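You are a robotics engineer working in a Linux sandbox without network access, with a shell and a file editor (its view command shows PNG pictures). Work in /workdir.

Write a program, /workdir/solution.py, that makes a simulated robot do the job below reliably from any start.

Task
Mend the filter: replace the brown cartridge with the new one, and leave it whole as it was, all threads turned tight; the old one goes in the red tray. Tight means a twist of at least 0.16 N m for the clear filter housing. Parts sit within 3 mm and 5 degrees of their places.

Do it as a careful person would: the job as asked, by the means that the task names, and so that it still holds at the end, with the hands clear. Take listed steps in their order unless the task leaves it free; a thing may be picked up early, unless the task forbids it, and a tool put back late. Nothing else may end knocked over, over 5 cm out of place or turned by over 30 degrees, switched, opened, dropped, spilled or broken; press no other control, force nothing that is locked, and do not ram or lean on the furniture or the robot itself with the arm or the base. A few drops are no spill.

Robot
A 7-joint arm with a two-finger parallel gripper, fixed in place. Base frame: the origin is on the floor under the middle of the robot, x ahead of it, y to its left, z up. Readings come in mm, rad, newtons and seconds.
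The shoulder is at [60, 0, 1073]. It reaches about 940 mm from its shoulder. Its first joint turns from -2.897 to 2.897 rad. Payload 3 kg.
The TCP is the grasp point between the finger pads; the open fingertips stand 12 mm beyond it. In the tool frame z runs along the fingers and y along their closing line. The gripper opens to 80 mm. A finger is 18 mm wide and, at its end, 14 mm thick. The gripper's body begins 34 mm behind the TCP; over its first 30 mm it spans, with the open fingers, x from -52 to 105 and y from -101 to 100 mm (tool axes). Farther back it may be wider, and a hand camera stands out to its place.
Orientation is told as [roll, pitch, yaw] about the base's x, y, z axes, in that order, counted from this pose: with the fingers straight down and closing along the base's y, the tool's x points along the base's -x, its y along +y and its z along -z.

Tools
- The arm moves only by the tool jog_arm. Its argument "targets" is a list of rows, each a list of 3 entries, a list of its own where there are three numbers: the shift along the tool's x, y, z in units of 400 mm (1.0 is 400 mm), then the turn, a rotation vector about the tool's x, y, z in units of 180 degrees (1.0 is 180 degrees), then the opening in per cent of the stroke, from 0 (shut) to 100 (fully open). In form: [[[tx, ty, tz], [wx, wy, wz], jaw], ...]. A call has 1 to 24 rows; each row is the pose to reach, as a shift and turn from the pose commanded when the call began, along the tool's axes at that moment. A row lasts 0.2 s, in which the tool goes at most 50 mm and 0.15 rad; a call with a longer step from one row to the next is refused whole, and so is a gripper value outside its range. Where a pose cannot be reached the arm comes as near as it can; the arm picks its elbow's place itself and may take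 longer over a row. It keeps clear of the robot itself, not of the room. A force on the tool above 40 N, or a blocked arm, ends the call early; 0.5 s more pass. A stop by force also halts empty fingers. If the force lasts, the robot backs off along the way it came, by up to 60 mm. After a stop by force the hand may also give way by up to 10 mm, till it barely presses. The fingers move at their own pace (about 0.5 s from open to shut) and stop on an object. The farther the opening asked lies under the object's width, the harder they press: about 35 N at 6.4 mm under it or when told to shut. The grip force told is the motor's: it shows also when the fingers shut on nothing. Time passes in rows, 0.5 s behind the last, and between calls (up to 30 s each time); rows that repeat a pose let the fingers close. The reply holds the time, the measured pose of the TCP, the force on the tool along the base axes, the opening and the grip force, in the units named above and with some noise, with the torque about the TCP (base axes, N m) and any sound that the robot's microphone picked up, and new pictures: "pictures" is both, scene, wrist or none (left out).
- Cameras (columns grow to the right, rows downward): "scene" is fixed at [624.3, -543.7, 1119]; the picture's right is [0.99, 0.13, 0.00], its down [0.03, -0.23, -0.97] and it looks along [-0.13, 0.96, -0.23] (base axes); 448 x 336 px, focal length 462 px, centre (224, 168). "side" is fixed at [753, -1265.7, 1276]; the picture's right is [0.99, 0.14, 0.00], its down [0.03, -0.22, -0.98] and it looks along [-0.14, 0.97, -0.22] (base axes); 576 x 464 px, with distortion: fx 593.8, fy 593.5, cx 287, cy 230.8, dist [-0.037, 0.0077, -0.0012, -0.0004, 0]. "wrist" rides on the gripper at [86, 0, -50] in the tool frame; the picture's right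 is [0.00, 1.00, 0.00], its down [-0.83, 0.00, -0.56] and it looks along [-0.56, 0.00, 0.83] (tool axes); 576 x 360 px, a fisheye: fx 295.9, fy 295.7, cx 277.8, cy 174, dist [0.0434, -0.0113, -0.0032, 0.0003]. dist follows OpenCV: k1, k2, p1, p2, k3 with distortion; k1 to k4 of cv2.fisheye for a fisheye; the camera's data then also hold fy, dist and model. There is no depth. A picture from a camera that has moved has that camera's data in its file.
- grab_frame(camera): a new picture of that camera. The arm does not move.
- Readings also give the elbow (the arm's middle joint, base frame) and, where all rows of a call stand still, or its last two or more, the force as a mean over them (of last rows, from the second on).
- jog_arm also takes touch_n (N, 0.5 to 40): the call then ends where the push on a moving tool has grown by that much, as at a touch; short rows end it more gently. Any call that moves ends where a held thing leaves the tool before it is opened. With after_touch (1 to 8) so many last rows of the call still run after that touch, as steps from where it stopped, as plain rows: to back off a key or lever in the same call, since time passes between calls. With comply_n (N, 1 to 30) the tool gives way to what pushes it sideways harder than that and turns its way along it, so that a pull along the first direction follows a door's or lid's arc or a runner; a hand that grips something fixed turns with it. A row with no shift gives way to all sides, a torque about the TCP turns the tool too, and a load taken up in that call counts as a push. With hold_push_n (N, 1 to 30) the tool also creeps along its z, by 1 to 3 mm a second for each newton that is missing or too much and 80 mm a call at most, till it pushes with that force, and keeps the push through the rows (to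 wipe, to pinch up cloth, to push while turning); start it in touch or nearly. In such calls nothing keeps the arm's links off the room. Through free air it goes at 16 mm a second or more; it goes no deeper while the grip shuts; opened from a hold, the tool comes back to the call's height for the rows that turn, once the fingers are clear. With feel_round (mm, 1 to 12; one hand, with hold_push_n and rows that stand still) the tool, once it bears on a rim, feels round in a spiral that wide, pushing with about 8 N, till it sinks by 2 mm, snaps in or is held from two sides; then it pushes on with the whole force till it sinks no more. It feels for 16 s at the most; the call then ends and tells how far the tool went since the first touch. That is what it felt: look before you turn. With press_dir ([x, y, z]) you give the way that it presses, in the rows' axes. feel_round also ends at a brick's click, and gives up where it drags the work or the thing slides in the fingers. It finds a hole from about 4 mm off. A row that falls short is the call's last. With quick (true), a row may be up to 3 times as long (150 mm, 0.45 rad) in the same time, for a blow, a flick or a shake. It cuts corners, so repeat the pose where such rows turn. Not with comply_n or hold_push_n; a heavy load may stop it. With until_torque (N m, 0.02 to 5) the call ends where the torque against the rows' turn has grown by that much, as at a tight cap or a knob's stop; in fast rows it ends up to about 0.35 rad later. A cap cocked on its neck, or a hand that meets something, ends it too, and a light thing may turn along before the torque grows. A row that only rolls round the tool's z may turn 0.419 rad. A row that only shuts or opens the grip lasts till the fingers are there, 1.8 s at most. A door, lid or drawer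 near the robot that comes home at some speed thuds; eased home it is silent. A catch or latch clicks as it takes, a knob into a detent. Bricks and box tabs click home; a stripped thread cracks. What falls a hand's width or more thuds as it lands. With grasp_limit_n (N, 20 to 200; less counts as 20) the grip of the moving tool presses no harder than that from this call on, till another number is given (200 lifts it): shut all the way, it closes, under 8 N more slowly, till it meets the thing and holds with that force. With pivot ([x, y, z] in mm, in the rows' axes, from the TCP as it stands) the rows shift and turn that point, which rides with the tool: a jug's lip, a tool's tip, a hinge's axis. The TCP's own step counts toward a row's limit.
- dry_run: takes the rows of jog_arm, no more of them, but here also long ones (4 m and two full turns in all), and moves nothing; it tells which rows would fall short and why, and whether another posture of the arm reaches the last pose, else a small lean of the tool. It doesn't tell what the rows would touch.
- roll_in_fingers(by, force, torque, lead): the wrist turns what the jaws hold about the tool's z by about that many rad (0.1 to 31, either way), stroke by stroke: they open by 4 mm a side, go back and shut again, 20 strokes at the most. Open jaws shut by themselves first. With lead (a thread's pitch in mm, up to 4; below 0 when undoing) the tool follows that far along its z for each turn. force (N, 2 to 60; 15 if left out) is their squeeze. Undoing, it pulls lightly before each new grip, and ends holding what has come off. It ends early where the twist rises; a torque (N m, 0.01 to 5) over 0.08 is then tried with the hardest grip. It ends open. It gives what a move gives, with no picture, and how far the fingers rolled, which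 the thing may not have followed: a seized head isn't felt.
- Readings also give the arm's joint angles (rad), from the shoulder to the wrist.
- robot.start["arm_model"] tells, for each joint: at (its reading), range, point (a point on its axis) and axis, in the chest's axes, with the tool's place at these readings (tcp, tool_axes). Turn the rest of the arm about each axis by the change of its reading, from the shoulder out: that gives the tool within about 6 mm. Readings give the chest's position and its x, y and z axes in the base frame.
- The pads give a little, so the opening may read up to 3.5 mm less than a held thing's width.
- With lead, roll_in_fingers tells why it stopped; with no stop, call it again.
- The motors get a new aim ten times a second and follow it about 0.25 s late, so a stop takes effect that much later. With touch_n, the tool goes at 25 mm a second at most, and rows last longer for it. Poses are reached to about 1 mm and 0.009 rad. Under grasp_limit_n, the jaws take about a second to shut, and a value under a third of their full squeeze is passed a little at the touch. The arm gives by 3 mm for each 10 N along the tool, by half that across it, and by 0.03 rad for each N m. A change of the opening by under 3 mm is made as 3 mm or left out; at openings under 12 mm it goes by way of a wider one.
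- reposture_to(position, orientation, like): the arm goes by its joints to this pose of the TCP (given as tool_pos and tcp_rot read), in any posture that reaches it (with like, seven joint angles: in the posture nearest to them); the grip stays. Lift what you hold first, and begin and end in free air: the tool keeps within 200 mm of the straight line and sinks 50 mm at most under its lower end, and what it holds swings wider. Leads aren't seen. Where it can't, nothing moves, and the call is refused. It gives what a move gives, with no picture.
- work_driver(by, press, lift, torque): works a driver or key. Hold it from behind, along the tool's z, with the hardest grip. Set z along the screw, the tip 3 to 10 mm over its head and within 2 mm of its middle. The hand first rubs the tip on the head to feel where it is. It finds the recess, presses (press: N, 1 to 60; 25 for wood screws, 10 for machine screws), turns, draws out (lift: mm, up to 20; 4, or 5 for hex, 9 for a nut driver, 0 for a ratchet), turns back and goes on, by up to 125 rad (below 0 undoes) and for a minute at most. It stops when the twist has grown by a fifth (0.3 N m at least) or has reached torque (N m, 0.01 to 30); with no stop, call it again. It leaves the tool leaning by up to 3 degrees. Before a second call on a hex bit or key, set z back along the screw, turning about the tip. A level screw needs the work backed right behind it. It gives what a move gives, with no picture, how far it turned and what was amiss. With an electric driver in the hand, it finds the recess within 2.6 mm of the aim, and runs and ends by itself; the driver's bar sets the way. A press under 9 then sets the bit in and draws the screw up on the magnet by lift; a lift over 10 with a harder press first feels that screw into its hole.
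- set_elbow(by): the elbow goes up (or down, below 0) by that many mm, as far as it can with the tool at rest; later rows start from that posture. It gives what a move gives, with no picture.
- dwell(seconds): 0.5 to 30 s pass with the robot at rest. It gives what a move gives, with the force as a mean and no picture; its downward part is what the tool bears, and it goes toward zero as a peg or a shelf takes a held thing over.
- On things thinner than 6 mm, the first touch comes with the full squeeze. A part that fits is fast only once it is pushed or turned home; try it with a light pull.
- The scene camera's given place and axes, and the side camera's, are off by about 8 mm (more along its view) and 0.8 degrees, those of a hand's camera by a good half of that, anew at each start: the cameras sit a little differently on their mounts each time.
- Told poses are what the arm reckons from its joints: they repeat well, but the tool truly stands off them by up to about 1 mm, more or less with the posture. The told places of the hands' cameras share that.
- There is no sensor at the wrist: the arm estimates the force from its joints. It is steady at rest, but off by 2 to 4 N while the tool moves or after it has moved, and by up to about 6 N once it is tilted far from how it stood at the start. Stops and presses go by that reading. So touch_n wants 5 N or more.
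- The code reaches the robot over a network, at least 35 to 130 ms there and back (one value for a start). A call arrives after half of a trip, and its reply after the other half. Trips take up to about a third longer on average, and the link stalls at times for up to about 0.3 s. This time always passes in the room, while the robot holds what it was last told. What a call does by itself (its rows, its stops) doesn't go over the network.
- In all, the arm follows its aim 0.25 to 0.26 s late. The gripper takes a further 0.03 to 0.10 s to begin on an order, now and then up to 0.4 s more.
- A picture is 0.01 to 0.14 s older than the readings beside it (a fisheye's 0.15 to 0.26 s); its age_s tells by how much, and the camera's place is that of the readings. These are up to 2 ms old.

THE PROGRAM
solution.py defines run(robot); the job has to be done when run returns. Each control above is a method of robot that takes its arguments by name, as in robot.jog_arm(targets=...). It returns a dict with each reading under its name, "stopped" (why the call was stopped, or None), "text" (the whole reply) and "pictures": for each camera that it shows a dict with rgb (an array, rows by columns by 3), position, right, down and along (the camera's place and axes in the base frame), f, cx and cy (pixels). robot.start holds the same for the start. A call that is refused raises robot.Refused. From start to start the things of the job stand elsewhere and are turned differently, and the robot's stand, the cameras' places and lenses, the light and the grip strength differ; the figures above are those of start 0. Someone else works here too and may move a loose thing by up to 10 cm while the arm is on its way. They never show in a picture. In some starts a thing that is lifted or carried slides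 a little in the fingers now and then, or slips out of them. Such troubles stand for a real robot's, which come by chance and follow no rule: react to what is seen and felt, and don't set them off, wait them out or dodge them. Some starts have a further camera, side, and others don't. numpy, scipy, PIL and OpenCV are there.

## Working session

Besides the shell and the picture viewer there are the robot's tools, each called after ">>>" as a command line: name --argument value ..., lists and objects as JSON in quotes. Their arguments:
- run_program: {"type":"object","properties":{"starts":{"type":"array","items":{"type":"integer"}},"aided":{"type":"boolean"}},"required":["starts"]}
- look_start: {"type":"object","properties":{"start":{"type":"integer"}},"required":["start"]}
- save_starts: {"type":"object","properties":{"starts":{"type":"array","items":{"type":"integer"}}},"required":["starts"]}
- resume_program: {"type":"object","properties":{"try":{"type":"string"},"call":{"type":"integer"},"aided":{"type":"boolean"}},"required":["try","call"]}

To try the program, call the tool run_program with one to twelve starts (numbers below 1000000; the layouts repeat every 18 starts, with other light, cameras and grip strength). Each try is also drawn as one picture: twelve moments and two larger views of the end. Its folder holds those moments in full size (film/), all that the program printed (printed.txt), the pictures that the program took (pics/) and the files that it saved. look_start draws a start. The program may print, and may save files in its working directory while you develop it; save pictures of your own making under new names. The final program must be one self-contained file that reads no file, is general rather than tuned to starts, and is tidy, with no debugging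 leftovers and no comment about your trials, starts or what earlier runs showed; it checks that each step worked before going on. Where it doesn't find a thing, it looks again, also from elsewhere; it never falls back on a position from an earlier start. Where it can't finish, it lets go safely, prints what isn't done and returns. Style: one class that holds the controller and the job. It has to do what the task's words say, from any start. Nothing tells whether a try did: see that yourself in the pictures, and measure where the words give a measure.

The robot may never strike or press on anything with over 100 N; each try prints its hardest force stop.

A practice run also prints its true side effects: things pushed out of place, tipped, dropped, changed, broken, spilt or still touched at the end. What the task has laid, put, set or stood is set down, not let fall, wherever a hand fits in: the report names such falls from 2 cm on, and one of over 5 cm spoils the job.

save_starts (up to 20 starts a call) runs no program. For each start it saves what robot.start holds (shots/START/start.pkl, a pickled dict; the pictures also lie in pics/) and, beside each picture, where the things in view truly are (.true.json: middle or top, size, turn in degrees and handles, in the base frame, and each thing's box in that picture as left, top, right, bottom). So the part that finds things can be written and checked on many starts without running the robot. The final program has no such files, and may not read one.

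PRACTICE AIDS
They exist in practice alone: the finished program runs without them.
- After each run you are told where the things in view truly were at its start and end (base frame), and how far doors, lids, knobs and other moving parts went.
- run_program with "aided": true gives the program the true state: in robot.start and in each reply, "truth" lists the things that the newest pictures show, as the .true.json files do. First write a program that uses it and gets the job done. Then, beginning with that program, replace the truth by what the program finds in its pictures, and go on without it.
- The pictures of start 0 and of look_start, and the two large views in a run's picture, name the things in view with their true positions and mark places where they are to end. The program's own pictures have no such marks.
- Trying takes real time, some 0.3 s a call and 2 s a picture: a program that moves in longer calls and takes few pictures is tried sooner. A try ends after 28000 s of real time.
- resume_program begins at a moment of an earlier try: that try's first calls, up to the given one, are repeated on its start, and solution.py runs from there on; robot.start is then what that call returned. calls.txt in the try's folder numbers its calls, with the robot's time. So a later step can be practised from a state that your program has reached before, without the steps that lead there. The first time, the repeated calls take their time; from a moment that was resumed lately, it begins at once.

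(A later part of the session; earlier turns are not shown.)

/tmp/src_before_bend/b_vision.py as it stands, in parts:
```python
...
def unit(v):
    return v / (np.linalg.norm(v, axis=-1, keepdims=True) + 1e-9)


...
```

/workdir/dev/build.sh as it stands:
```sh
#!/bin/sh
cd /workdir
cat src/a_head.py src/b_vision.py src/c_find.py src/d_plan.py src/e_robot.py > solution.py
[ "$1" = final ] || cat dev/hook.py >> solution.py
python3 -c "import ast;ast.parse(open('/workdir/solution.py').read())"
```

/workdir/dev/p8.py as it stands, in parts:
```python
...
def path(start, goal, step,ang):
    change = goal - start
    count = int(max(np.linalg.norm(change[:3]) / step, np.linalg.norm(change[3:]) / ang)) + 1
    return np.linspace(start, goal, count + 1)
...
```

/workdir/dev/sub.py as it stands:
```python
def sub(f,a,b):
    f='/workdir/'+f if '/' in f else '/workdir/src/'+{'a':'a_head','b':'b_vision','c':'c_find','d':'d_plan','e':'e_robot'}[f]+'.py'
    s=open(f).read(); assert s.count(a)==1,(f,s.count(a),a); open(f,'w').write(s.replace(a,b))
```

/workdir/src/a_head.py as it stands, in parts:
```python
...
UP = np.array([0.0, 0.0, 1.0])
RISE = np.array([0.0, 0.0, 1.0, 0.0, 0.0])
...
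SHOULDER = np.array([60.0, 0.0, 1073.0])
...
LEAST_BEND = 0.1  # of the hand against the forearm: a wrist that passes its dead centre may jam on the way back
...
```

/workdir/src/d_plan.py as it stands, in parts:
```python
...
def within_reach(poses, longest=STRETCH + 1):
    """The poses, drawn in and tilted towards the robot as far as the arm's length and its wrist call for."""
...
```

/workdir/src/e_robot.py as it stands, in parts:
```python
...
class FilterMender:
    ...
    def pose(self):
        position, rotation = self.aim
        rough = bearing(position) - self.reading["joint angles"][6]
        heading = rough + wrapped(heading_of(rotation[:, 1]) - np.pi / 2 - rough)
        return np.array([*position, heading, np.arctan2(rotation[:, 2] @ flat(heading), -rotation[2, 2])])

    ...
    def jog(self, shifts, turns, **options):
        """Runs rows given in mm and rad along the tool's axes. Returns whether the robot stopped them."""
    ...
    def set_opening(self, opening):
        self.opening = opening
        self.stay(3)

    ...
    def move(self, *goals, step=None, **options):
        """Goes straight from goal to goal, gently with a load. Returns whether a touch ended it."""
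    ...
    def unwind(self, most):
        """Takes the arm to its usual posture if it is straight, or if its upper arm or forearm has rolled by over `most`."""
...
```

```bash
cd /workdir/dev && python3 - <<'E'
from sub import sub
sub('d','''poses[..., 4] -= 0.6 * np.maximum(LEAST_BEND - 0.02 - bend, 0) * np.cos(twist)''','''poses[..., 4] -= 0.45 * np.maximum(LEAST_BEND - 0.02 - bend, 0) * np.cos(twist)''')
sub('d','''def path(start, goal, step):
    """Poses from just after `start` up to `goal`, no farther apart than one row may go."""
    change = goal - start
    count = int(max(np.linalg.norm(change[:3]) / step, np.linalg.norm(change[3:]) / 0.13)) + 1
''','''def path(start, goal, step, turn=0.13):
    """Poses from just after `start` up to `goal`, no farther apart than `step` and `turn`."""
    change = goal - start
    count = int(max(np.linalg.norm(change[:3]) / step, np.linalg.norm(change[3:]) / turn)) + 1
''')
sub('e','''        poses, start = [], self.pose()
        for goal in goals:
            if abs(goal - start).max() > 1e-6:
                poses += [*path(start, goal, step or (12.0 if self.held else 36.0)), goal]
            start = goal
        for first in range(0, len(poses), 22):
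            rows, (position, rotation) = within_reach(np.array(poses[first:first + 22])), self.aim
''','''        line = [self.pose()]
        for goal in goals:
            if abs(goal - line[-1]).max() > 1e-6:
                line += [*path(line[-1], goal, step or (12.0 if self.held else 36.0)), goal]
        line[1:] = within_reach(np.array(line))[1:]
        poses = np.array([pose for start, goal in zip(line, line[1:]) for pose in path(start, goal, 45.0, 0.135)])
        for first in range(0, len(poses), 22):
            rows, (position, rotation) = poses[first:first + 22], self.aim
''')
sub('e','''        self.set_opening(min(self.reading["grip_width"] + 24, 80.0))
        self.move(self.pose() + max(height - self.pose()[2], 0) * RISE)
        self.opening = 80.0
        self.unwind(2.0)
''','''        self.set_opening(min(self.reading["grip_width"] + 24, 80.0))
        try:
            self.move(self.pose() + max(height - self.pose()[2], 0) * RISE)
        except Setback:
            self.swing_to(height)
        self.opening = 80.0
        self.unwind(2.0)

    def swing_to(self, height):
        """Swings the hand up about the shoulder, which works even with the other joints at their ends."""
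        position, rotation = self.aim
        arm = position - SHOULDER
        turns = np.outer(np.linspace(0, 1, 24), unit(np.cross(arm, UP))) * (height - position[2]) / np.hypot(*arm[:2])
        self.jog((Rotation.from_rotvec(turns).apply(arm) - arm) @ rotation, turns @ rotation)
''')
E
cat res.sh resume.py; grep -n "" ../runs/043_start230/calls.txt | sed -n 36,46p
```

```text
#!/bin/sh
cd /workdir; dev/build.sh; cat dev/resume.py >> solution.py; echo "RUN, CALL = '$1', $2" >> solution.py


# ======== dev: take up the beliefs of an earlier run
class Resumed(Dev):
    def __init__(s, robot):
        super().__init__(robot)
        L = pickle.load(open('/workdir/runs/%s/log.pkl' % RUN, 'rb')); l = [q for q in L if q['n'] > CALL][0]
        s.things = {n: thing(n, *p) for n, p in l['things'].items()}; s.edges = l['edges']; s.cast = l['cast']; s.mount = l['mount']
        vs = []
        for q in L[:6]:
            v = view_of(q['pictures']['wrist'], s.cast, s.mount); a = q['arm']
            mask_hand(v, np.array(a['tool_pos']), Rotation.from_euler('xyz', a['tcp_rot']).as_matrix() @ np.diag([-1., 1, -1]), a['grip_width']); vs.append(v)
        s.spout = spout_of(vs, s.things['foot']); s.calibrated = s.unsure = True; s.setbacks = 1
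        s.engaged = THREAD if HOUSING in s.things and s.seated(HOUSING) else 0.0
Dev = Resumed
36:36 79.4 s jog_arm
37:37 80.8 s jog_arm
38:38 84.3 s jog_arm
39:39 85.8 s jog_arm
40:40 87.2 s jog_arm
41:41 88.2 s jog_arm
42:42 89.4 s jog_arm
43:43 90.2 s jog_arm
44:44 91.4 s jog_arm
45:45 92.2 s jog_arm
46:46 93.4 s jog_arm
```

```bash
cd /workdir && sed -i "s/l = \[q for q in L if q\['n'\] > CALL\]\[0\]/l = ([q for q in L if q['n'] > CALL] or L[-1:])[0]/" dev/resume.py && dev/res.sh 043_start230 39 && tail -3 solution.py
```

```text
        s.engaged = THREAD if HOUSING in s.things and s.seated(HOUSING) else 0.0
Dev = Resumed
RUN, CALL = '043_start230', 39
```

>>> resume_program --try "043_start230" --call 39 --aided true

```text
start 230: the program ran to its end; ended at 513 s after 241 calls; force stops 0; side effects: none; picture: runs/044_start230/film.png
truly, at the start (base frame, mm): new cartridge middle [548.0, 141.0, 750.0], turned -89.0 degrees; clear filter housing middle [690.0, -75.0, 830.0], turned -90.0 degrees; brown cartridge middle [690.0, -75.0, 823.0], turned -90.0 degrees; red tray top [695.0, -275.0, 742.0], turned -90.0 degrees
truly, at the end (base frame, mm): new cartridge middle [690.0, -76.0, 823.0], turned 100.0 degrees; clear filter housing middle [690.0, -76.0, 830.0], turned -83.0 degrees; brown cartridge middle [696.0, -276.0, 793.0], turned -92.0 degrees; red tray top [695.0, -275.0, 742.0], turned -90.0 degrees; filter foot middle [695.0, -88.0, 771.0], turned -90.0 degrees; blue filter mat middle [695.0, -75.0, 734.0], turned -90.0 degrees
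The filter is mended.
END t=513 calls=241 pics=30 cpu=13
```

```bash
cd /workdir && sed -n 1,40p runs/044_start230/trace.txt | cut -c1-250; grep -v "^  #" runs/044_start230/trace.txt | cut -c1-200 | head -60
```

```text
> review cpu 1
  #1 t87.4 n3  [560.7, 142.1, 789.6] [0.0, 0.265, 2.536] F [0.6, -0.7, 0.1] Tz -0.09 w 80.0 q [ 0.87  0.85 -0.69  1.78 -2.61 -0.56  0.57] elb [ 281.  178. 1235.]  
  #2 t88.4 n6  [560.1, 141.6, 823.9] [-0.008, 0.264, 2.536] F [-0.3, -2.0, 0.8] Tz -0.06 w 80.0 q [ 0.8   0.73 -0.58  1.78 -2.85 -0.57  0.75] elb [ 276.  158. 1261.]  
  #3 t93.8 n24  [602.9, 154.0, 959.5] [-0.213, 0.417, 2.468] F [-0.8, -0.5, 0.4] Tz -0.3 w 80.0 q [ 0.99  0.53 -0.8   1.78 -2.88 -0.57  0.78] elb [ 224.  142. 1317.]  
  #4 t98.4 n0 {'position': [521.818742265521, 130.8565981992972, 1123.0], 'orientation': [0, 0, 0.2761129637543333], 'like': [0.2761129637543333, 0, 0, 2.1, 0, 1.1, 0]} [521.3, 131.5, 1123.2] [-0.003, -0.002, 0.273] F [1.4, -1.1, -0.7] Tz -0.16 w 80.
  #5 t101.8 n14  [594.8, -161.0, 1132.2] [0.006, 0.073, 0.503] F [0.1, -1.1, 1.7] Tz -0.13 w 80.0 q [ 0.04  0.03 -0.33  1.86 -0.04  1.3  -0.77] elb [ 149.  -22. 1387.]  
  #6 t102.6 n1  [594.8, -161.0, 1132.4] [0.004, 0.073, 0.503] F [0.1, -1.1, 1.7] Tz -0.13 w 80.0 q [ 0.04  0.03 -0.33  1.86 -0.04  1.3  -0.77] elb [ 149.  -22. 1387.]  
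  #7 pic 0
  #8 t105.1 n9  [583.6, -46.2, 1132.8] [0.004, 0.07, 0.0] F [2.6, 0.0, -0.3] Tz -0.04 w 80.0 q [ 0.13 -0.07 -0.21  1.97 -0.02  1.31 -0.07] elb [ 122.   -9. 1394.]  
  #9 t105.9 n1  [583.6, -46.3, 1132.8] [0.004, 0.07, 0.0] F [2.7, -0.1, -0.3] Tz -0.02 w 80.0 q [ 0.13 -0.07 -0.21  1.97 -0.02  1.31 -0.07] elb [ 122.   -9. 1394.]  
  #10 pic 1
  #11 t108.4 n9  [593.1, 69.1, 1132.9] [-0.004, 0.068, -0.496] F [0.1, -1.6, 1.5] Tz -0.07 w 80.0 q [ 0.21 -0.04 -0.09  1.94  0.04  1.3   0.6 ] elb [ 131.    7. 1392.]  
  #12 t109.2 n1  [593.0, 69.1, 1133.0] [-0.004, 0.068, -0.496] F [0.0, -1.4, 1.6] Tz -0.07 w 80.0 q [ 0.21 -0.04 -0.09  1.94  0.04  1.3   0.6 ] elb [ 131.    7. 1392.]  
  #13 pic 2
   note True p2 foot [689.82 -76.09 765.18] [0. 0. 1.] 0.98 true [695.0, -87.0, 771.0] tilt 0 yaw -90.0
   note True p2 tray [ 693.87 -276.67  768.2 ] [1. 0. 0.] 0.94 true [695.0, -275.0, 753.0] tilt 0 yaw -90.0
   note True p2 housing [689.84 -76.08 829.72] [0. 0. 1.] 0.83 true [690.0, -75.0, 830.0] tilt 0 yaw -90.0
   note True p2 new cartridge [576.74 130.16 755.58] [-0.84  0.54 -0.05] 0.79 true [577.0, 131.0, 754.0] tilt 95 yaw -138.0
> stand_up new cartridge cpu 1
> approach new cartridge cpu 3
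  #14 t115.6 n17  [577.6, 130.8, 813.6] [0.0, 0.0, -0.574] F [0.4, -1.2, 0.5] Tz -0.1 w 63.9 q [ 0.28  0.41 -0.03  2.27  0.03  0.46  0.8 ] elb [ 255.   54. 1329.]  
  #15 t116.4 n1  [577.6, 130.8, 813.7] [0.0, 0.0, -0.574] F [0.4, -1.2, 0.5] Tz -0.1 w 63.9 q [ 0.28  0.41 -0.03  2.27  0.03  0.46  0.8 ] elb [ 255.   54. 1329.]  
  #16 pic 3
   note True p3 new cartridge [576.09 130.12 756.75] [-0.83  0.55 -0.07] 0.96 true [577.0, 131.0, 754.0] tilt 95 yaw -138.0
  #17 t117.6 n2  [575.8, 130.6, 799.4] [0.0, 0.0, -0.574] F [1.2, -0.1, 1.3] Tz -0.03 w 63.9 q [ 0.28  0.45 -0.03  2.27  0.03  0.42  0.8 ] elb [ 263.   56. 1322.]  
  #18 t120.0 n9 {'touch_n': 9} [576.3, 129.9, 760.3] [0.0, 0.0, -0.574] F [0.6, -1.4, 1.8] Tz 0.03 w 63.9 q [ 0.28  0.55 -0.03  2.24  0.04  0.35  0.79] elb [ 287.   62. 1300.]  
  #19 t121.3 n3  [576.2, 130.0, 760.3] [0.0, 0.0, -0.574] F [0.6, -1.4, 1.9] Tz -0.01 w 38.0 q [ 0.28  0.55 -0.03  2.24  0.04  0.35  0.79] elb [ 287.   62. 1300.]  
> carry cpu 3
  #20 t125.6 n18  [706.2, 133.7, 787.3] [0.007, 0.075, -0.918] F [1.8, -0.1, -1.4] Tz 0.06 w 38.0 q [ 0.24  0.75 -0.05  1.72  0.16  0.7   0.99] elb [ 329.   62. 1247.]  
  #21 t126.4 n1  [706.2, 133.8, 787.5] [0.007, 0.075, -0.918] F [1.9, -0.1, -1.5] Tz 0.05 w 38.0 q [ 0.24  0.75 -0.05  1.72  0.16  0.7   0.99] elb [ 329.   62. 1248.]  
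  #22 pic 4
   held p4 new cartridge [-51.2   -0.36  -0.31] [1.   0.01 0.07] -> [-51.2   -0.36  -0.31] [1.   0.01 0.07] [706.   134.18 783.97] true [706.0, 134.0, 781.0] tilt 90 yaw -144.0
  #23 t127.8 n2  [706.1, 134.3, 787.6] [-0.002, 0.072, -0.918] F [1.8, 1.0, -0.3] Tz -0.01 w 38.0 q [ 0.25  0.75 -0.06  1.72  0.16  0.71  1.  ] elb [ 329.   63. 1247.]  
  #24 t129.5 n6 {'touch_n': 7} [706.3, 134.1, 770.2] [-0.002, 0.072, -0.918] F [2.1, -1.7, 0.6] Tz 0.06 w 38.0 q [ 0.24  0.79 -0.05  1.71  0.16  0.69  1.  ] elb [ 335.   64. 1237.]  
  #25 t131.7 n22 {'touch_n': 6} [706.7, 134.1, 764.0] [-0.003, 0.077, -0.918] F [-1.0, -1.2, 3.0] Tz 0.04 w 38.0 q [ 0.24  0.81 -0.05  1.7   0.17  0.68  0.99] elb [ 338.   64. 1232.] stopped in row 8: the force on the tool changed by as much a 
   lowered 2.2
  #26 t133.1 n3  [706.0, 134.8, 763.9] [-0.002, 0.077, -0.918] F [1.9, -1.0, -0.7] Tz 0.06 w 63.9 q [ 0.24  0.81 -0.05  1.7   0.17  0.68  0.99] elb [ 337.   64. 1233.]  
  #27 t134.5 n4  [706.4, 134.4, 818.2] [0.0, 0.075, -0.918] F [2.2, -0.5, 0.4] Tz -0.06 w 63.9 q [ 0.25  0.69 -0.06  1.73  0.16  0.75  1.  ] elb [ 318.   61. 1264.]  
  #28 t135.3 n1  [706.5, 134.4, 818.1] [0.0, 0.075, -0.918] F [2.2, -0.5, 0.4] Tz -0.07 w 63.9 q [ 0.25  0.69 -0.06  1.73  0.16  0.75  1.  ] elb [ 318.   61. 1263.]  
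  #29 pic 5
> review cpu 1
   note True p2 foot [689.82 -76.09 765.18] [0. 0. 1.] 0.98 true [695.0, -87.0, 771.0] tilt 0 yaw -90.0
   note True p2 tray [ 693.87 -276.67  768.2 ] [1. 0. 0.] 0.94 true [695.0, -275.0, 753.0] tilt 0 yaw -90.0
   note True p2 housing [689.84 -76.08 829.72] [0. 0. 1.] 0.83 true [690.0, -75.0, 830.0] tilt 0 yaw -90.0
   note True p2 new cartridge [576.74 130.16 755.58] [-0.84  0.54 -0.05] 0.79 true [577.0, 131.0, 754.0] tilt 95 yaw -138.0
> stand_up new cartridge cpu 1
> approach new cartridge cpu 3
   note True p3 new cartridge [576.09 130.12 756.75] [-0.83  0.55 -0.07] 0.96 true [577.0, 131.0, 754.0] tilt 95 yaw -138.0
> carry cpu 3
   held p4 new cartridge [-51.2   -0.36  -0.31] [1.   0.01 0.07] -> [-51.2   -0.36  -0.31] [1.   0.01 0.07] [706.   134.18 783.97] true [706.0, 134.0, 781.0] tilt 90 yaw -144.0
   lowered 2.2
   note True p5 new cartridge [706.22 133.98 759.99] [-0.6   0.8   0.01] 0.97 true [707.0, 135.0, 758.0] tilt 90 yaw -142.0
> stand_up new cartridge cpu 4
> approach new cartridge cpu 5
   note True p6 new cartridge [705.88 134.45 758.92] [-0.6   0.8   0.03] 1.00 true [707.0, 135.0, 758.0] tilt 90 yaw -142.0
> carry cpu 5
   held p7 new cartridge [60.88 -0.13 57.18] [-0.75 -0.   -0.66] -> [60.88 -0.13 57.18] [-0.75 -0.   -0.66] [745.5   93.47 815.83] true [746.0, 92.0, 816.0] tilt 1 yaw 102.0
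   lowered 0.2
   note True p8 new cartridge [746.29  93.71 789.77] [0. 0. 1.] 0.91 true [746.0, 94.0, 789.0] tilt 0 yaw 101.0
> take_housing_off cpu 5
> approach housing cpu 8
   note True p9 housing [689.84 -75.72 829.89] [0. 0. 1.] 0.83 true [690.0, -75.0, 830.0] tilt 0 yaw -90.0
   note True p10 housing [689.93 -75.78 829.96] [0. 0. 1.] 0.94 true [690.0, -75.0, 830.0] tilt 0 yaw -90.0
> carry cpu 8
   held p11 housing [ -0.93   0.03 126.17] [ 0. -0. -1.] -> [ -0.93   0.03 126.17] [ 0. -0. -1.] [665.79 154.89 833.92] true [666.0, 155.0, 834.0] tilt 0 yaw -75.0
   lowered -0.3
   note True p12 housing [665.17 152.47 807.68] [0. 0. 1.] 0.92 true [665.0, 154.0, 807.0] tilt 0 yaw -76.0
> bin_old cpu 9
> approach brown cartridge cpu 9
   note True p13 brown cartridge [687.76 -76.15 823.99] [0. 0. 1.] 0.98 true [691.0, -75.0, 823.0] tilt 0 yaw -90.0
   note True p14 brown cartridge [688.12 -76.11 823.92] [0. 0. 1.] 1.00 true [691.0, -75.0, 823.0] tilt 0 yaw -90.0
> carry tray cpu 9
   held p15 brown cartridge [ 0.08 -0.5  82.78] [-0. -0. -1.] -> [ 0.08 -0.5  82.78] [-0. -0. -1.] [ 693.35 -276.73  845.52] true [696.0, -276.0, 845.0] tilt 0 yaw -92.0
   note True p15 tray [ 693.33 -276.26  768.2 ] [ 1. -0.  0.] 1.00 true [695.0, -275.0, 753.0] tilt 0 yaw -90.0
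   lowered 0.0
   note True p16 brown cartridge [ 696.76 -277.24  793.79] [0. 0. 1.] 0.89 true [696.0, -276.0, 793.0] tilt 0 yaw -92.0
> fit_part new cartridge cpu 10
> approach new cartridge cpu 10
   note True p17 new cartridge [748.33  91.36 789.59] [0. 0. 1.] 0.93 true [746.0, 94.0, 789.0] tilt 0 yaw 101.0
   note True p18 new cartridge [746.95  91.99 789.64] [0. 0. 1.] 0.94 true [746.0, 94.0, 789.0] tilt 0 yaw 101.0
> carry foot cpu 10
   held p19 new cartridge [-0.1  -0.42 82.86] [ 0.  0. -1.] -> [-0.1  -0.42 82.86] [ 0.  0. -1.] [690.35 -75.11 869.54] true [689.0, -75.0, 870.0] tilt 0 yaw 101.0
   note True p19 foot [690.11 -76.48 765.19] [0. 0. 1.] 1.00 true [695.0, -88.0, 771.0] tilt 0 yaw -90.0
   lowered -0.1
   note True p20 new cartridge [689.4  -75.88 823.8 ] [0. 0. 1.] 0.78 true [690.0, -75.0, 823.0] tilt 0 yaw 101.0
> fit_part housing cpu 10
> approach housing cpu 11
   note True p21 housing [665.44 152.94 807.69] [0. 0. 1.] 0.86 true [665.0, 154.0, 807.0] tilt 0 yaw -76.0
   note True p22 housing [665.69 152.84 807.69] [0. 0. 1.] 0.91 true [665.0, 154.0, 807.0] tilt 0 yaw -76.0
> carry foot cpu 11
   held p23 housing [ -0.52   0.79 125.81] [ 0. -0. -1.] -> [ -0.52   0.79 125.81] [ 0. -0. -1.] [690.29 -77.07 970.89] true [690.0, -77.0, 971.0] tilt 0 yaw -82.0
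   note True p23 foot [690.   -76.43 764.95] [0. 0. 1.] 0.81 true [695.0, -88.0, 771.0] tilt 0 yaw -90.0
   lowered 0.3
   note True p24 housing [690.82 -76.08 838.02] [0. 0. 1.] 0.82 true [691.0, -75.0, 839.0] tilt 0 yaw -82.0
> screw_housing_on cpu 11
> approach housing cpu 11
   note True p25 housing [690.32 -76.44 838.35] [0. 0. 1.] 0.84 true [691.0, -75.0, 839.0] tilt 0 yaw -82.0
   note True p26 housing [690.22 -76.15 838.24] [0. 0. 1.] 0.91 true [691.0, -75.0, 839.0] tilt 0 yaw -82.0
   top 899.4 seen 898.9504176440192
> review cpu 12
```

View /workdir/runs/044_start230/film.png

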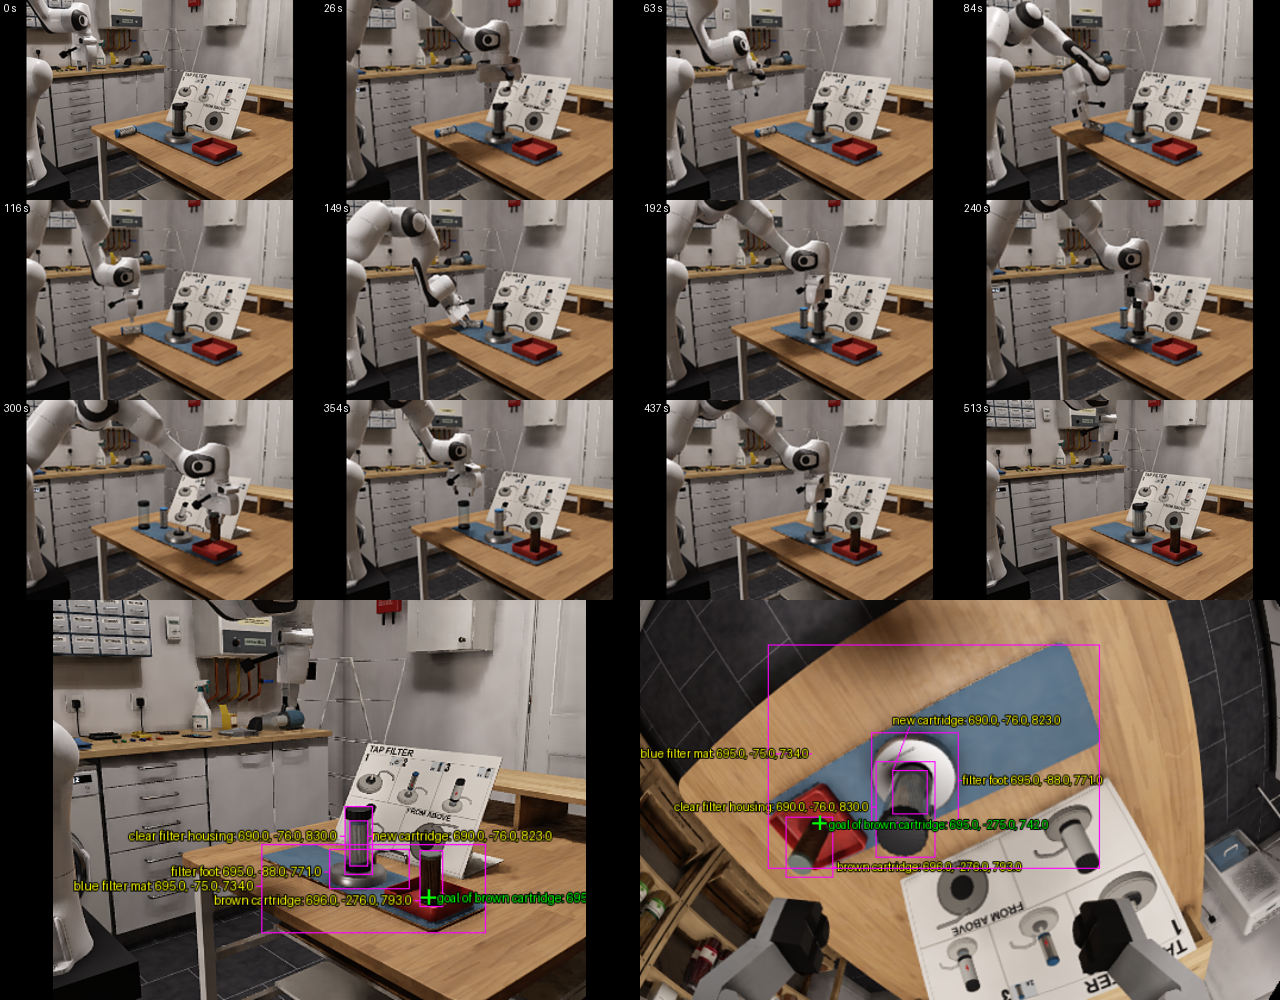

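```bash
cd /workdir && cat dev/fault.py; cat dev/tz.py; (cd dev; python3 tz.py 44); dev/build.sh && cat dev/fault.py >> solution.py && echo "KINDS=['move tray','move tray','move foot new cartridge','move foot housing','housing off','housing on']" >> solution.py
```

```text
# ======== dev fault injection
class Faulty(Dev):
    def __init__(s, robot):
        super().__init__(robot)
        rng = np.random.default_rng(int(np.asarray(robot.start['pictures']['wrist']['rgb']).sum()))
        s.rng = rng
        kind = KINDS[rng.integers(len(KINDS))]
        s.fault = (kind, int(rng.integers(5, 34 if 'housing' in kind else 22))); s.rows = 0; s.phase = None
        print('FAULT', s.fault)
    def take_housing_off(s):
        s.phase = 'housing off'; s.shift(HOUSING, 'filter'); return super().take_housing_off()
    def bin_old(s):
        s.phase = 'old'; s.shift('tray', 'tray'); return super().bin_old()
    def fit_part(s, name):
        s.phase = 'new' if name == NEW else 'housing on'
        s.shift(name, name); s.shift('foot', 'foot ' + name); return super().fit_part(name)
    def shift(s, name, key):
        if s.fault and s.fault[0] == 'move ' + key:
            s.fault = None; d = s.rng.uniform(40, 100) * flat(s.rng.uniform(0, 6.28))
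            names = [name] if 'f' not in key[0] else ['foot'] + [n for n in SEAT if s.seated(n)]
            for n in names: s.things[n].base = s.things[n].base + d
            print('SHIFTED', names, d)
    def jog(s, shifts, turns, **o):
        if s.fault and s.fault[0] == s.phase and s.held and not o and np.abs(shifts[-1]).max() > 8:
            s.rows += len(shifts)
            if s.rows > s.fault[1]:
                k = max(1, len(shifts) - (s.rows - s.fault[1])); s.fault = None
                super().jog(shifts[:k], turns[:k])
                print('DROP', s.held.name, in_room(s.held, *s.measured()).base - s.things['foot'].base)
                s.robot.jog_arm(targets=[[[0, 0, 0], [0, 0, 0], 100]] * 3)
                s.stay(4)
        return super().jog(shifts, turns, **o)
Dev = Faulty
import re,glob,sys,numpy as np
np.set_printoptions(precision=2,suppress=True,linewidth=220)
out=[]
for d in sorted(glob.glob('/workdir/runs/0*_start*/trace.txt')):
    run=d.split('/')[3]
    if int(run[:3])<int(sys.argv[1]): continue
    L=open(d).read().split('\n')
    idx=[i for i,l in enumerate(L) if l.startswith('> screw_housing_on')]
    if not idx: continue
    rows=[]
    for l in L[idx[-1]:]:
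        if l.startswith('> review'): break
        m=re.match(r'\s+#(\d+) t([\d.]+) n(\d+) (\{.*\})?.* Tz ([-\d.]+) w ([\d.]+)',l)
        if m: rows.append((float(m.group(2)),int(m.group(3)),float(m.group(5)),float(m.group(6)),bool(m.group(4))))
    R=np.array(rows,float)
    if len(R)<30: continue
    small=np.flatnonzero((R[:,1]==2)&(R[:,3]<62)&(R[:,3]>50)&(R[:,4]==0))
    if len(small)<5: continue
    op=(R[:,3]>70)
    before=R[:small[0]][op[:small[0]],2]; after=R[small[-1]+1:,2]
    yaws=[float(m.group(1)) for l in L if 'note True' in l and ' foot ' in l for m in [re.search(r'yaw ([-\d.]+)',l)] if m]
    T=R[small,2]
    print('%-13s L%2d t%4.0f'%(run,int(run.split('start')[1])%18,R[-1,0]),'open %5.2f±%.2f last4 %5.2f after %5.2f first6 %5.2f'%(before.mean(),before.std(),before[-4:].mean(),after.mean(),T[:6].mean()),'n%3d'%len(T),'dyaw %4.0f'%(yaws[-1]-yaws[0] if yaws else 99),T[-10:])
044_start230  L14 t 498 open -0.12±0.09 last4 -0.17 after -0.03 first6 -0.11 n 28 dyaw    0 [0.12 0.07 0.09 0.07 0.13 0.17 0.11 0.16 0.22 0.5 ]
```

>>> run_program --starts '[220,212,230,222,225,229,232,233,234,235,236,237]' --aided true

```text
start 220: the program ran to its end; ended at 551 s after 311 calls; force stops 0; side effects: none; picture: runs/045_start220/film.png
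truly, at the start (base frame, mm): new cartridge middle [383.0, 599.0, 789.0], turned 90.0 degrees; clear filter housing middle [470.0, 435.0, 830.0], turned -45.0 degrees; brown cartridge middle [470.0, 435.0, 823.0], turned -45.0 degrees; red tray top [615.0, 297.0, 742.0], turned -45.0 degrees; filter foot middle [482.0, 429.0, 771.0], turned -45.0 degrees; blue filter mat middle [474.0, 438.0, 734.0], turned -45.0 degrees; red tray middle [615.0, 297.0, 753.0], turned -45.0 degrees
truly, at the end (base frame, mm): new cartridge middle [470.0, 434.0, 823.0], turned 93.0 degrees; clear filter housing middle [470.0, 434.0, 830.0], turned -166.0 degrees; brown cartridge middle [616.0, 297.0, 793.0], turned -49.0 degrees; red tray top [615.0, 296.0, 742.0], turned -45.0 degrees; filter foot middle [482.0, 428.0, 771.0], turned -46.0 degrees; blue filter mat middle [474.0, 438.0, 734.0], turned -45.0 degrees
FAULT ('move foot housing', 31)
SHIFTED ['foot', 'new cartridge'] [ 43.2  -52.76   0.  ]
Setback: nothing bears the housing where it should rest.
The filter is mended.
END t=551 calls=311 pics=45 cpu=32

start 212: the program ran to its end; ended at 472 s after 261 calls; force stops 0; side effects: none; picture: runs/045_start212/film.png
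truly, at the start (base frame, mm): new cartridge middle [548.0, 141.0, 750.0], turned -89.0 degrees; clear filter housing middle [690.0, -75.0, 830.0], turned -90.0 degrees; brown cartridge middle [690.0, -75.0, 823.0], turned -90.0 degrees; red tray top [695.0, -275.0, 742.0], turned -90.0 degrees
truly, at the end (base frame, mm): new cartridge middle [689.0, -75.0, 823.0], turned 126.0 degrees; clear filter housing middle [690.0, -76.0, 830.0], turned -83.0 degrees; brown cartridge middle [694.0, -276.0, 793.0], turned -106.0 degrees; red tray top [695.0, -275.0, 742.0], turned -90.0 degrees; filter foot middle [694.0, -88.0, 771.0], turned -90.0 degrees; blue filter mat middle [695.0, -75.0, 734.0], turned -90.0 degrees
FAULT ('move tray', 15)
SHIFTED ['tray'] [-4.84 90.46  0.  ]
The filter is mended.
END t=472 calls=261 pics=36 cpu=23

start 230: the program ran to its end; ended at 527 s after 293 calls; force stops 0; side effects: none; picture: runs/045_start230/film.png
truly, at the start (base frame, mm): new cartridge middle [548.0, 141.0, 750.0], turned -89.0 degrees; clear filter housing middle [690.0, -75.0, 830.0], turned -90.0 degrees; brown cartridge middle [690.0, -75.0, 823.0], turned -90.0 degrees; red tray top [695.0, -275.0, 742.0], turned -90.0 degrees
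truly, at the end (base frame, mm): new cartridge middle [690.0, -75.0, 823.0], turned 122.0 degrees; clear filter housing middle [690.0, -76.0, 830.0], turned 153.0 degrees; brown cartridge middle [693.0, -275.0, 793.0], turned -92.0 degrees; red tray top [695.0, -275.0, 742.0], turned -90.0 degrees; filter foot middle [695.0, -88.0, 771.0], turned -90.0 degrees; blue filter mat middle [695.0, -75.0, 734.0], turned -90.0 degrees
FAULT ('housing off', 25)
Setback: the new cartridge is not where it was.
DROP housing [ 21.27  76.22 119.65]
Setback: the housing slipped out of the fingers.
The filter is mended.
END t=527 calls=293 pics=44 cpu=35

start 222: the program ran to its end; ended at 459 s after 264 calls; force stops 0; side effects: none; picture: runs/045_start222/film.png
truly, at the start (base frame, mm): new cartridge middle [240.0, 521.0, 750.0], turned -45.0 degrees; clear filter housing middle [470.0, 506.0, 830.0], turned -45.0 degrees; brown cartridge middle [470.0, 506.0, 823.0], turned -45.0 degrees; red tray top [615.0, 368.0, 742.0], turned -45.0 degrees
truly, at the end (base frame, mm): new cartridge middle [468.0, 505.0, 823.0], turned 146.0 degrees; clear filter housing middle [468.0, 505.0, 830.0], turned -25.0 degrees; brown cartridge middle [617.0, 367.0, 793.0], turned -48.0 degrees; red tray top [615.0, 368.0, 742.0], turned -45.0 degrees; filter foot middle [480.0, 499.0, 771.0], turned -48.0 degrees; blue filter mat middle [474.0, 509.0, 734.0], turned -45.0 degrees
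FAULT ('move foot new cartridge', 8)
SHIFTED ['foot'] [79.88  4.4   0.  ]
The filter is mended.
END t=459 calls=264 pics=36 cpu=23

start 225: the program ran to its end; ended at 551 s after 316 calls; force stops 0; side effects: none; picture: runs/045_start225/film.png
truly, at the start (base frame, mm): new cartridge middle [514.0, 671.0, 750.0], turned -45.0 degrees; clear filter housing middle [506.0, 470.0, 830.0], turned -45.0 degrees; brown cartridge middle [506.0, 470.0, 823.0], turned -45.0 degrees; red tray top [651.0, 332.0, 742.0], turned -45.0 degrees; filter foot middle [518.0, 464.0, 771.0], turned -45.0 degrees; blue filter mat middle [509.0, 474.0, 734.0], turned -45.0 degrees; red tray middle [651.0, 332.0, 753.0], turned -45.0 degrees
truly, at the end (base frame, mm): new cartridge middle [505.0, 469.0, 823.0], turned -110.0 degrees; clear filter housing middle [505.0, 469.0, 830.0], turned 168.0 degrees; brown cartridge middle [649.0, 331.0, 793.0], turned -48.0 degrees; red tray top [650.0, 332.0, 742.0], turned -45.0 degrees; filter foot middle [517.0, 464.0, 771.0], turned -45.0 degrees; blue filter mat middle [509.0, 473.0, 734.0], turned -45.0 degrees
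FAULT ('housing off', 16)
DROP housing [-47.51  33.72 161.44]
Setback: the housing slipped out of the fingers.
Setback: the housing is not where it was.
Setback: the housing slipped out of the fingers.
The filter is mended.
END t=550 calls=316 pics=49 cpu=41

start 229: the program ran to its end; ended at 495 s after 281 calls; force stops 0; side effects: none; picture: runs/045_start229/film.png
truly, at the start (base frame, mm): new cartridge middle [359.0, 557.0, 750.0], turned 128.0 degrees; clear filter housing middle [647.0, 470.0, 830.0], turned -45.0 degrees; brown cartridge middle [647.0, 470.0, 823.0], turned -45.0 degrees; red tray top [792.0, 332.0, 742.0], turned -45.0 degrees
truly, at the end (base frame, mm): new cartridge middle [646.0, 470.0, 823.0], turned -63.0 degrees; clear filter housing middle [646.0, 470.0, 830.0], turned -29.0 degrees; brown cartridge middle [791.0, 332.0, 793.0], turned -44.0 degrees; red tray top [792.0, 332.0, 742.0], turned -45.0 degrees; filter foot middle [658.0, 464.0, 771.0], turned -45.0 degrees; blue filter mat middle [650.0, 474.0, 734.0], turned -45.0 degrees
FAULT ('housing on', 11)
DROP housing [-213.18  154.4    32.23]
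Setback: the housing slipped out of the fingers.
The filter is mended.
END t=495 calls=281 pics=40 cpu=31

start 232: the program ran to its end; ended at 389 s after 226 calls; force stops 0; side effects: none; picture: runs/045_start232/film.png
truly, at the start (base frame, mm): new cartridge middle [366.0, 436.0, 789.0], turned -103.0 degrees; clear filter housing middle [506.0, 400.0, 830.0], turned -45.0 degrees; brown cartridge middle [506.0, 400.0, 823.0], turned -45.0 degrees; red tray top [651.0, 262.0, 742.0], turned -45.0 degrees; filter foot middle [518.0, 394.0, 771.0], turned -45.0 degrees; blue filter mat middle [509.0, 403.0, 734.0], turned -45.0 degrees; red tray middle [651.0, 262.0, 753.0], turned -45.0 degrees
truly, at the end (base frame, mm): new cartridge middle [503.0, 399.0, 823.0], turned -102.0 degrees; clear filter housing middle [504.0, 399.0, 830.0], turned -38.0 degrees; brown cartridge middle [648.0, 260.0, 793.0], turned -106.0 degrees; red tray top [650.0, 261.0, 742.0], turned -45.0 degrees; filter foot middle [516.0, 393.0, 771.0], turned -45.0 degrees; blue filter mat middle [508.0, 403.0, 734.0], turned -45.0 degrees
FAULT ('move tray', 8)
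SHIFTED ['tray'] [-11.13  91.72   0.  ]
The filter is mended.
END t=389 calls=226 pics=30 cpu=20

start 233: the program ran to its end; ended at 405 s after 232 calls; force stops 0; side effects: none; picture: runs/045_start233/film.png
truly, at the start (base frame, mm): new cartridge middle [547.0, 690.0, 789.0], turned -65.0 degrees; clear filter housing middle [612.0, 506.0, 830.0], turned -45.0 degrees; brown cartridge middle [612.0, 506.0, 823.0], turned -45.0 degrees; red tray top [757.0, 368.0, 742.0], turned -45.0 degrees
truly, at the end (base frame, mm): new cartridge middle [611.0, 505.0, 823.0], turned -49.0 degrees; clear filter housing middle [612.0, 505.0, 830.0], turned -59.0 degrees; brown cartridge middle [754.0, 367.0, 793.0], turned -44.0 degrees; red tray top [757.0, 368.0, 742.0], turned -45.0 degrees; filter foot middle [624.0, 499.0, 771.0], turned -45.0 degrees; blue filter mat middle [615.0, 509.0, 734.0], turned -45.0 degrees
FAULT ('move tray', 7)
SHIFTED ['tray'] [19.62 50.95  0.  ]
The filter is mended.
END t=405 calls=232 pics=30 cpu=18

start 234: the program ran to its end; ended at 439 s after 249 calls; force stops 0; side effects: none; picture: runs/045_start234/film.png
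truly, at the start (base frame, mm): new cartridge middle [469.0, 448.0, 789.0], turned -9.0 degrees; clear filter housing middle [541.0, 364.0, 830.0], turned -45.0 degrees; brown cartridge middle [541.0, 364.0, 823.0], turned -45.0 degrees; red tray top [686.0, 226.0, 742.0], turned -45.0 degrees; red tray middle [686.0, 226.0, 753.0], turned -45.0 degrees; filter foot middle [553.0, 358.0, 771.0], turned -45.0 degrees
truly, at the end (base frame, mm): new cartridge middle [542.0, 364.0, 823.0], turned -21.0 degrees; clear filter housing middle [542.0, 364.0, 830.0], turned -34.0 degrees; brown cartridge middle [686.0, 225.0, 793.0], turned -47.0 degrees; red tray top [686.0, 226.0, 742.0], turned -45.0 degrees; filter foot middle [554.0, 358.0, 771.0], turned -46.0 degrees; blue filter mat middle [545.0, 367.0, 734.0], turned -45.0 degrees
truly, parts that move: pizza box lid flap turns from 90 (shut) to 0 (open) degrees: 0 at the start, 0 to 0 on the way, 0 at the end
FAULT ('move foot new cartridge', 15)
SHIFTED ['foot'] [-66.73 -28.88   0.  ]
Setback: the housing slipped out of the fingers.
The filter is mended.
END t=438 calls=249 pics=36 cpu=28

start 235: the program ran to its end; ended at 401 s after 228 calls; force stops 0; side effects: none; picture: runs/045_start235/film.png
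truly, at the start (base frame, mm): new cartridge middle [586.0, 578.0, 789.0], turned -11.0 degrees; clear filter housing middle [682.0, 435.0, 830.0], turned -45.0 degrees; brown cartridge middle [682.0, 435.0, 823.0], turned -45.0 degrees; red tray top [827.0, 297.0, 742.0], turned -45.0 degrees
truly, at the end (base frame, mm): new cartridge middle [683.0, 434.0, 823.0], turned 83.0 degrees; clear filter housing middle [683.0, 435.0, 830.0], turned -38.0 degrees; brown cartridge middle [826.0, 298.0, 793.0], turned -58.0 degrees; red tray top [827.0, 297.0, 742.0], turned -45.0 degrees; filter foot middle [695.0, 429.0, 771.0], turned -46.0 degrees; blue filter mat middle [686.0, 438.0, 734.0], turned -45.0 degrees
FAULT ('move foot new cartridge', 17)
SHIFTED ['foot'] [ 40.89 -54.32   0.  ]
The filter is mended.
END t=401 calls=228 pics=30 cpu=19

start 236: the program ran to its end; ended at 417 s after 225 calls; force stops 0; side effects: none; picture: runs/045_start236/film.png
truly, at the start (base frame, mm): new cartridge middle [470.0, 681.0, 789.0], turned -107.0 degrees; clear filter housing middle [576.0, 470.0, 830.0], turned -45.0 degrees; brown cartridge middle [576.0, 470.0, 823.0], turned -45.0 degrees; red tray top [721.0, 332.0, 742.0], turned -45.0 degrees
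truly, at the end (base frame, mm): new cartridge middle [577.0, 472.0, 823.0], turned -36.0 degrees; clear filter housing middle [577.0, 472.0, 830.0], turned -32.0 degrees; brown cartridge middle [723.0, 333.0, 793.0], turned -45.0 degrees; red tray top [722.0, 333.0, 742.0], turned -45.0 degrees; filter foot middle [589.0, 467.0, 771.0], turned -44.0 degrees; blue filter mat middle [580.0, 474.0, 734.0], turned -45.0 degrees
FAULT ('move foot new cartridge', 20)
SHIFTED ['foot'] [-79.22  18.51   0.  ]
The filter is mended.
END t=417 calls=225 pics=30 cpu=19

start 237: the program ran to its end; ended at 398 s after 226 calls; force stops 0; side effects: none; picture: runs/045_start237/film.png
truly, at the start (base frame, mm): new cartridge middle [504.0, 514.0, 789.0], turned 59.0 degrees; clear filter housing middle [612.0, 435.0, 830.0], turned -45.0 degrees; brown cartridge middle [612.0, 435.0, 823.0], turned -45.0 degrees; red tray top [757.0, 297.0, 742.0], turned -45.0 degrees
truly, at the end (base frame, mm): new cartridge middle [614.0, 436.0, 823.0], turned 64.0 degrees; clear filter housing middle [614.0, 436.0, 830.0], turned -35.0 degrees; brown cartridge middle [756.0, 297.0, 793.0], turned -59.0 degrees; red tray top [757.0, 297.0, 742.0], turned -45.0 degrees; filter foot middle [626.0, 430.0, 771.0], turned -45.0 degrees; blue filter mat middle [616.0, 439.0, 734.0], turned -45.0 degrees
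FAULT ('move tray', 8)
SHIFTED ['tray'] [-68.61  60.     0.  ]
The filter is mended.
END t=398 calls=226 pics=30 cpu=19
```

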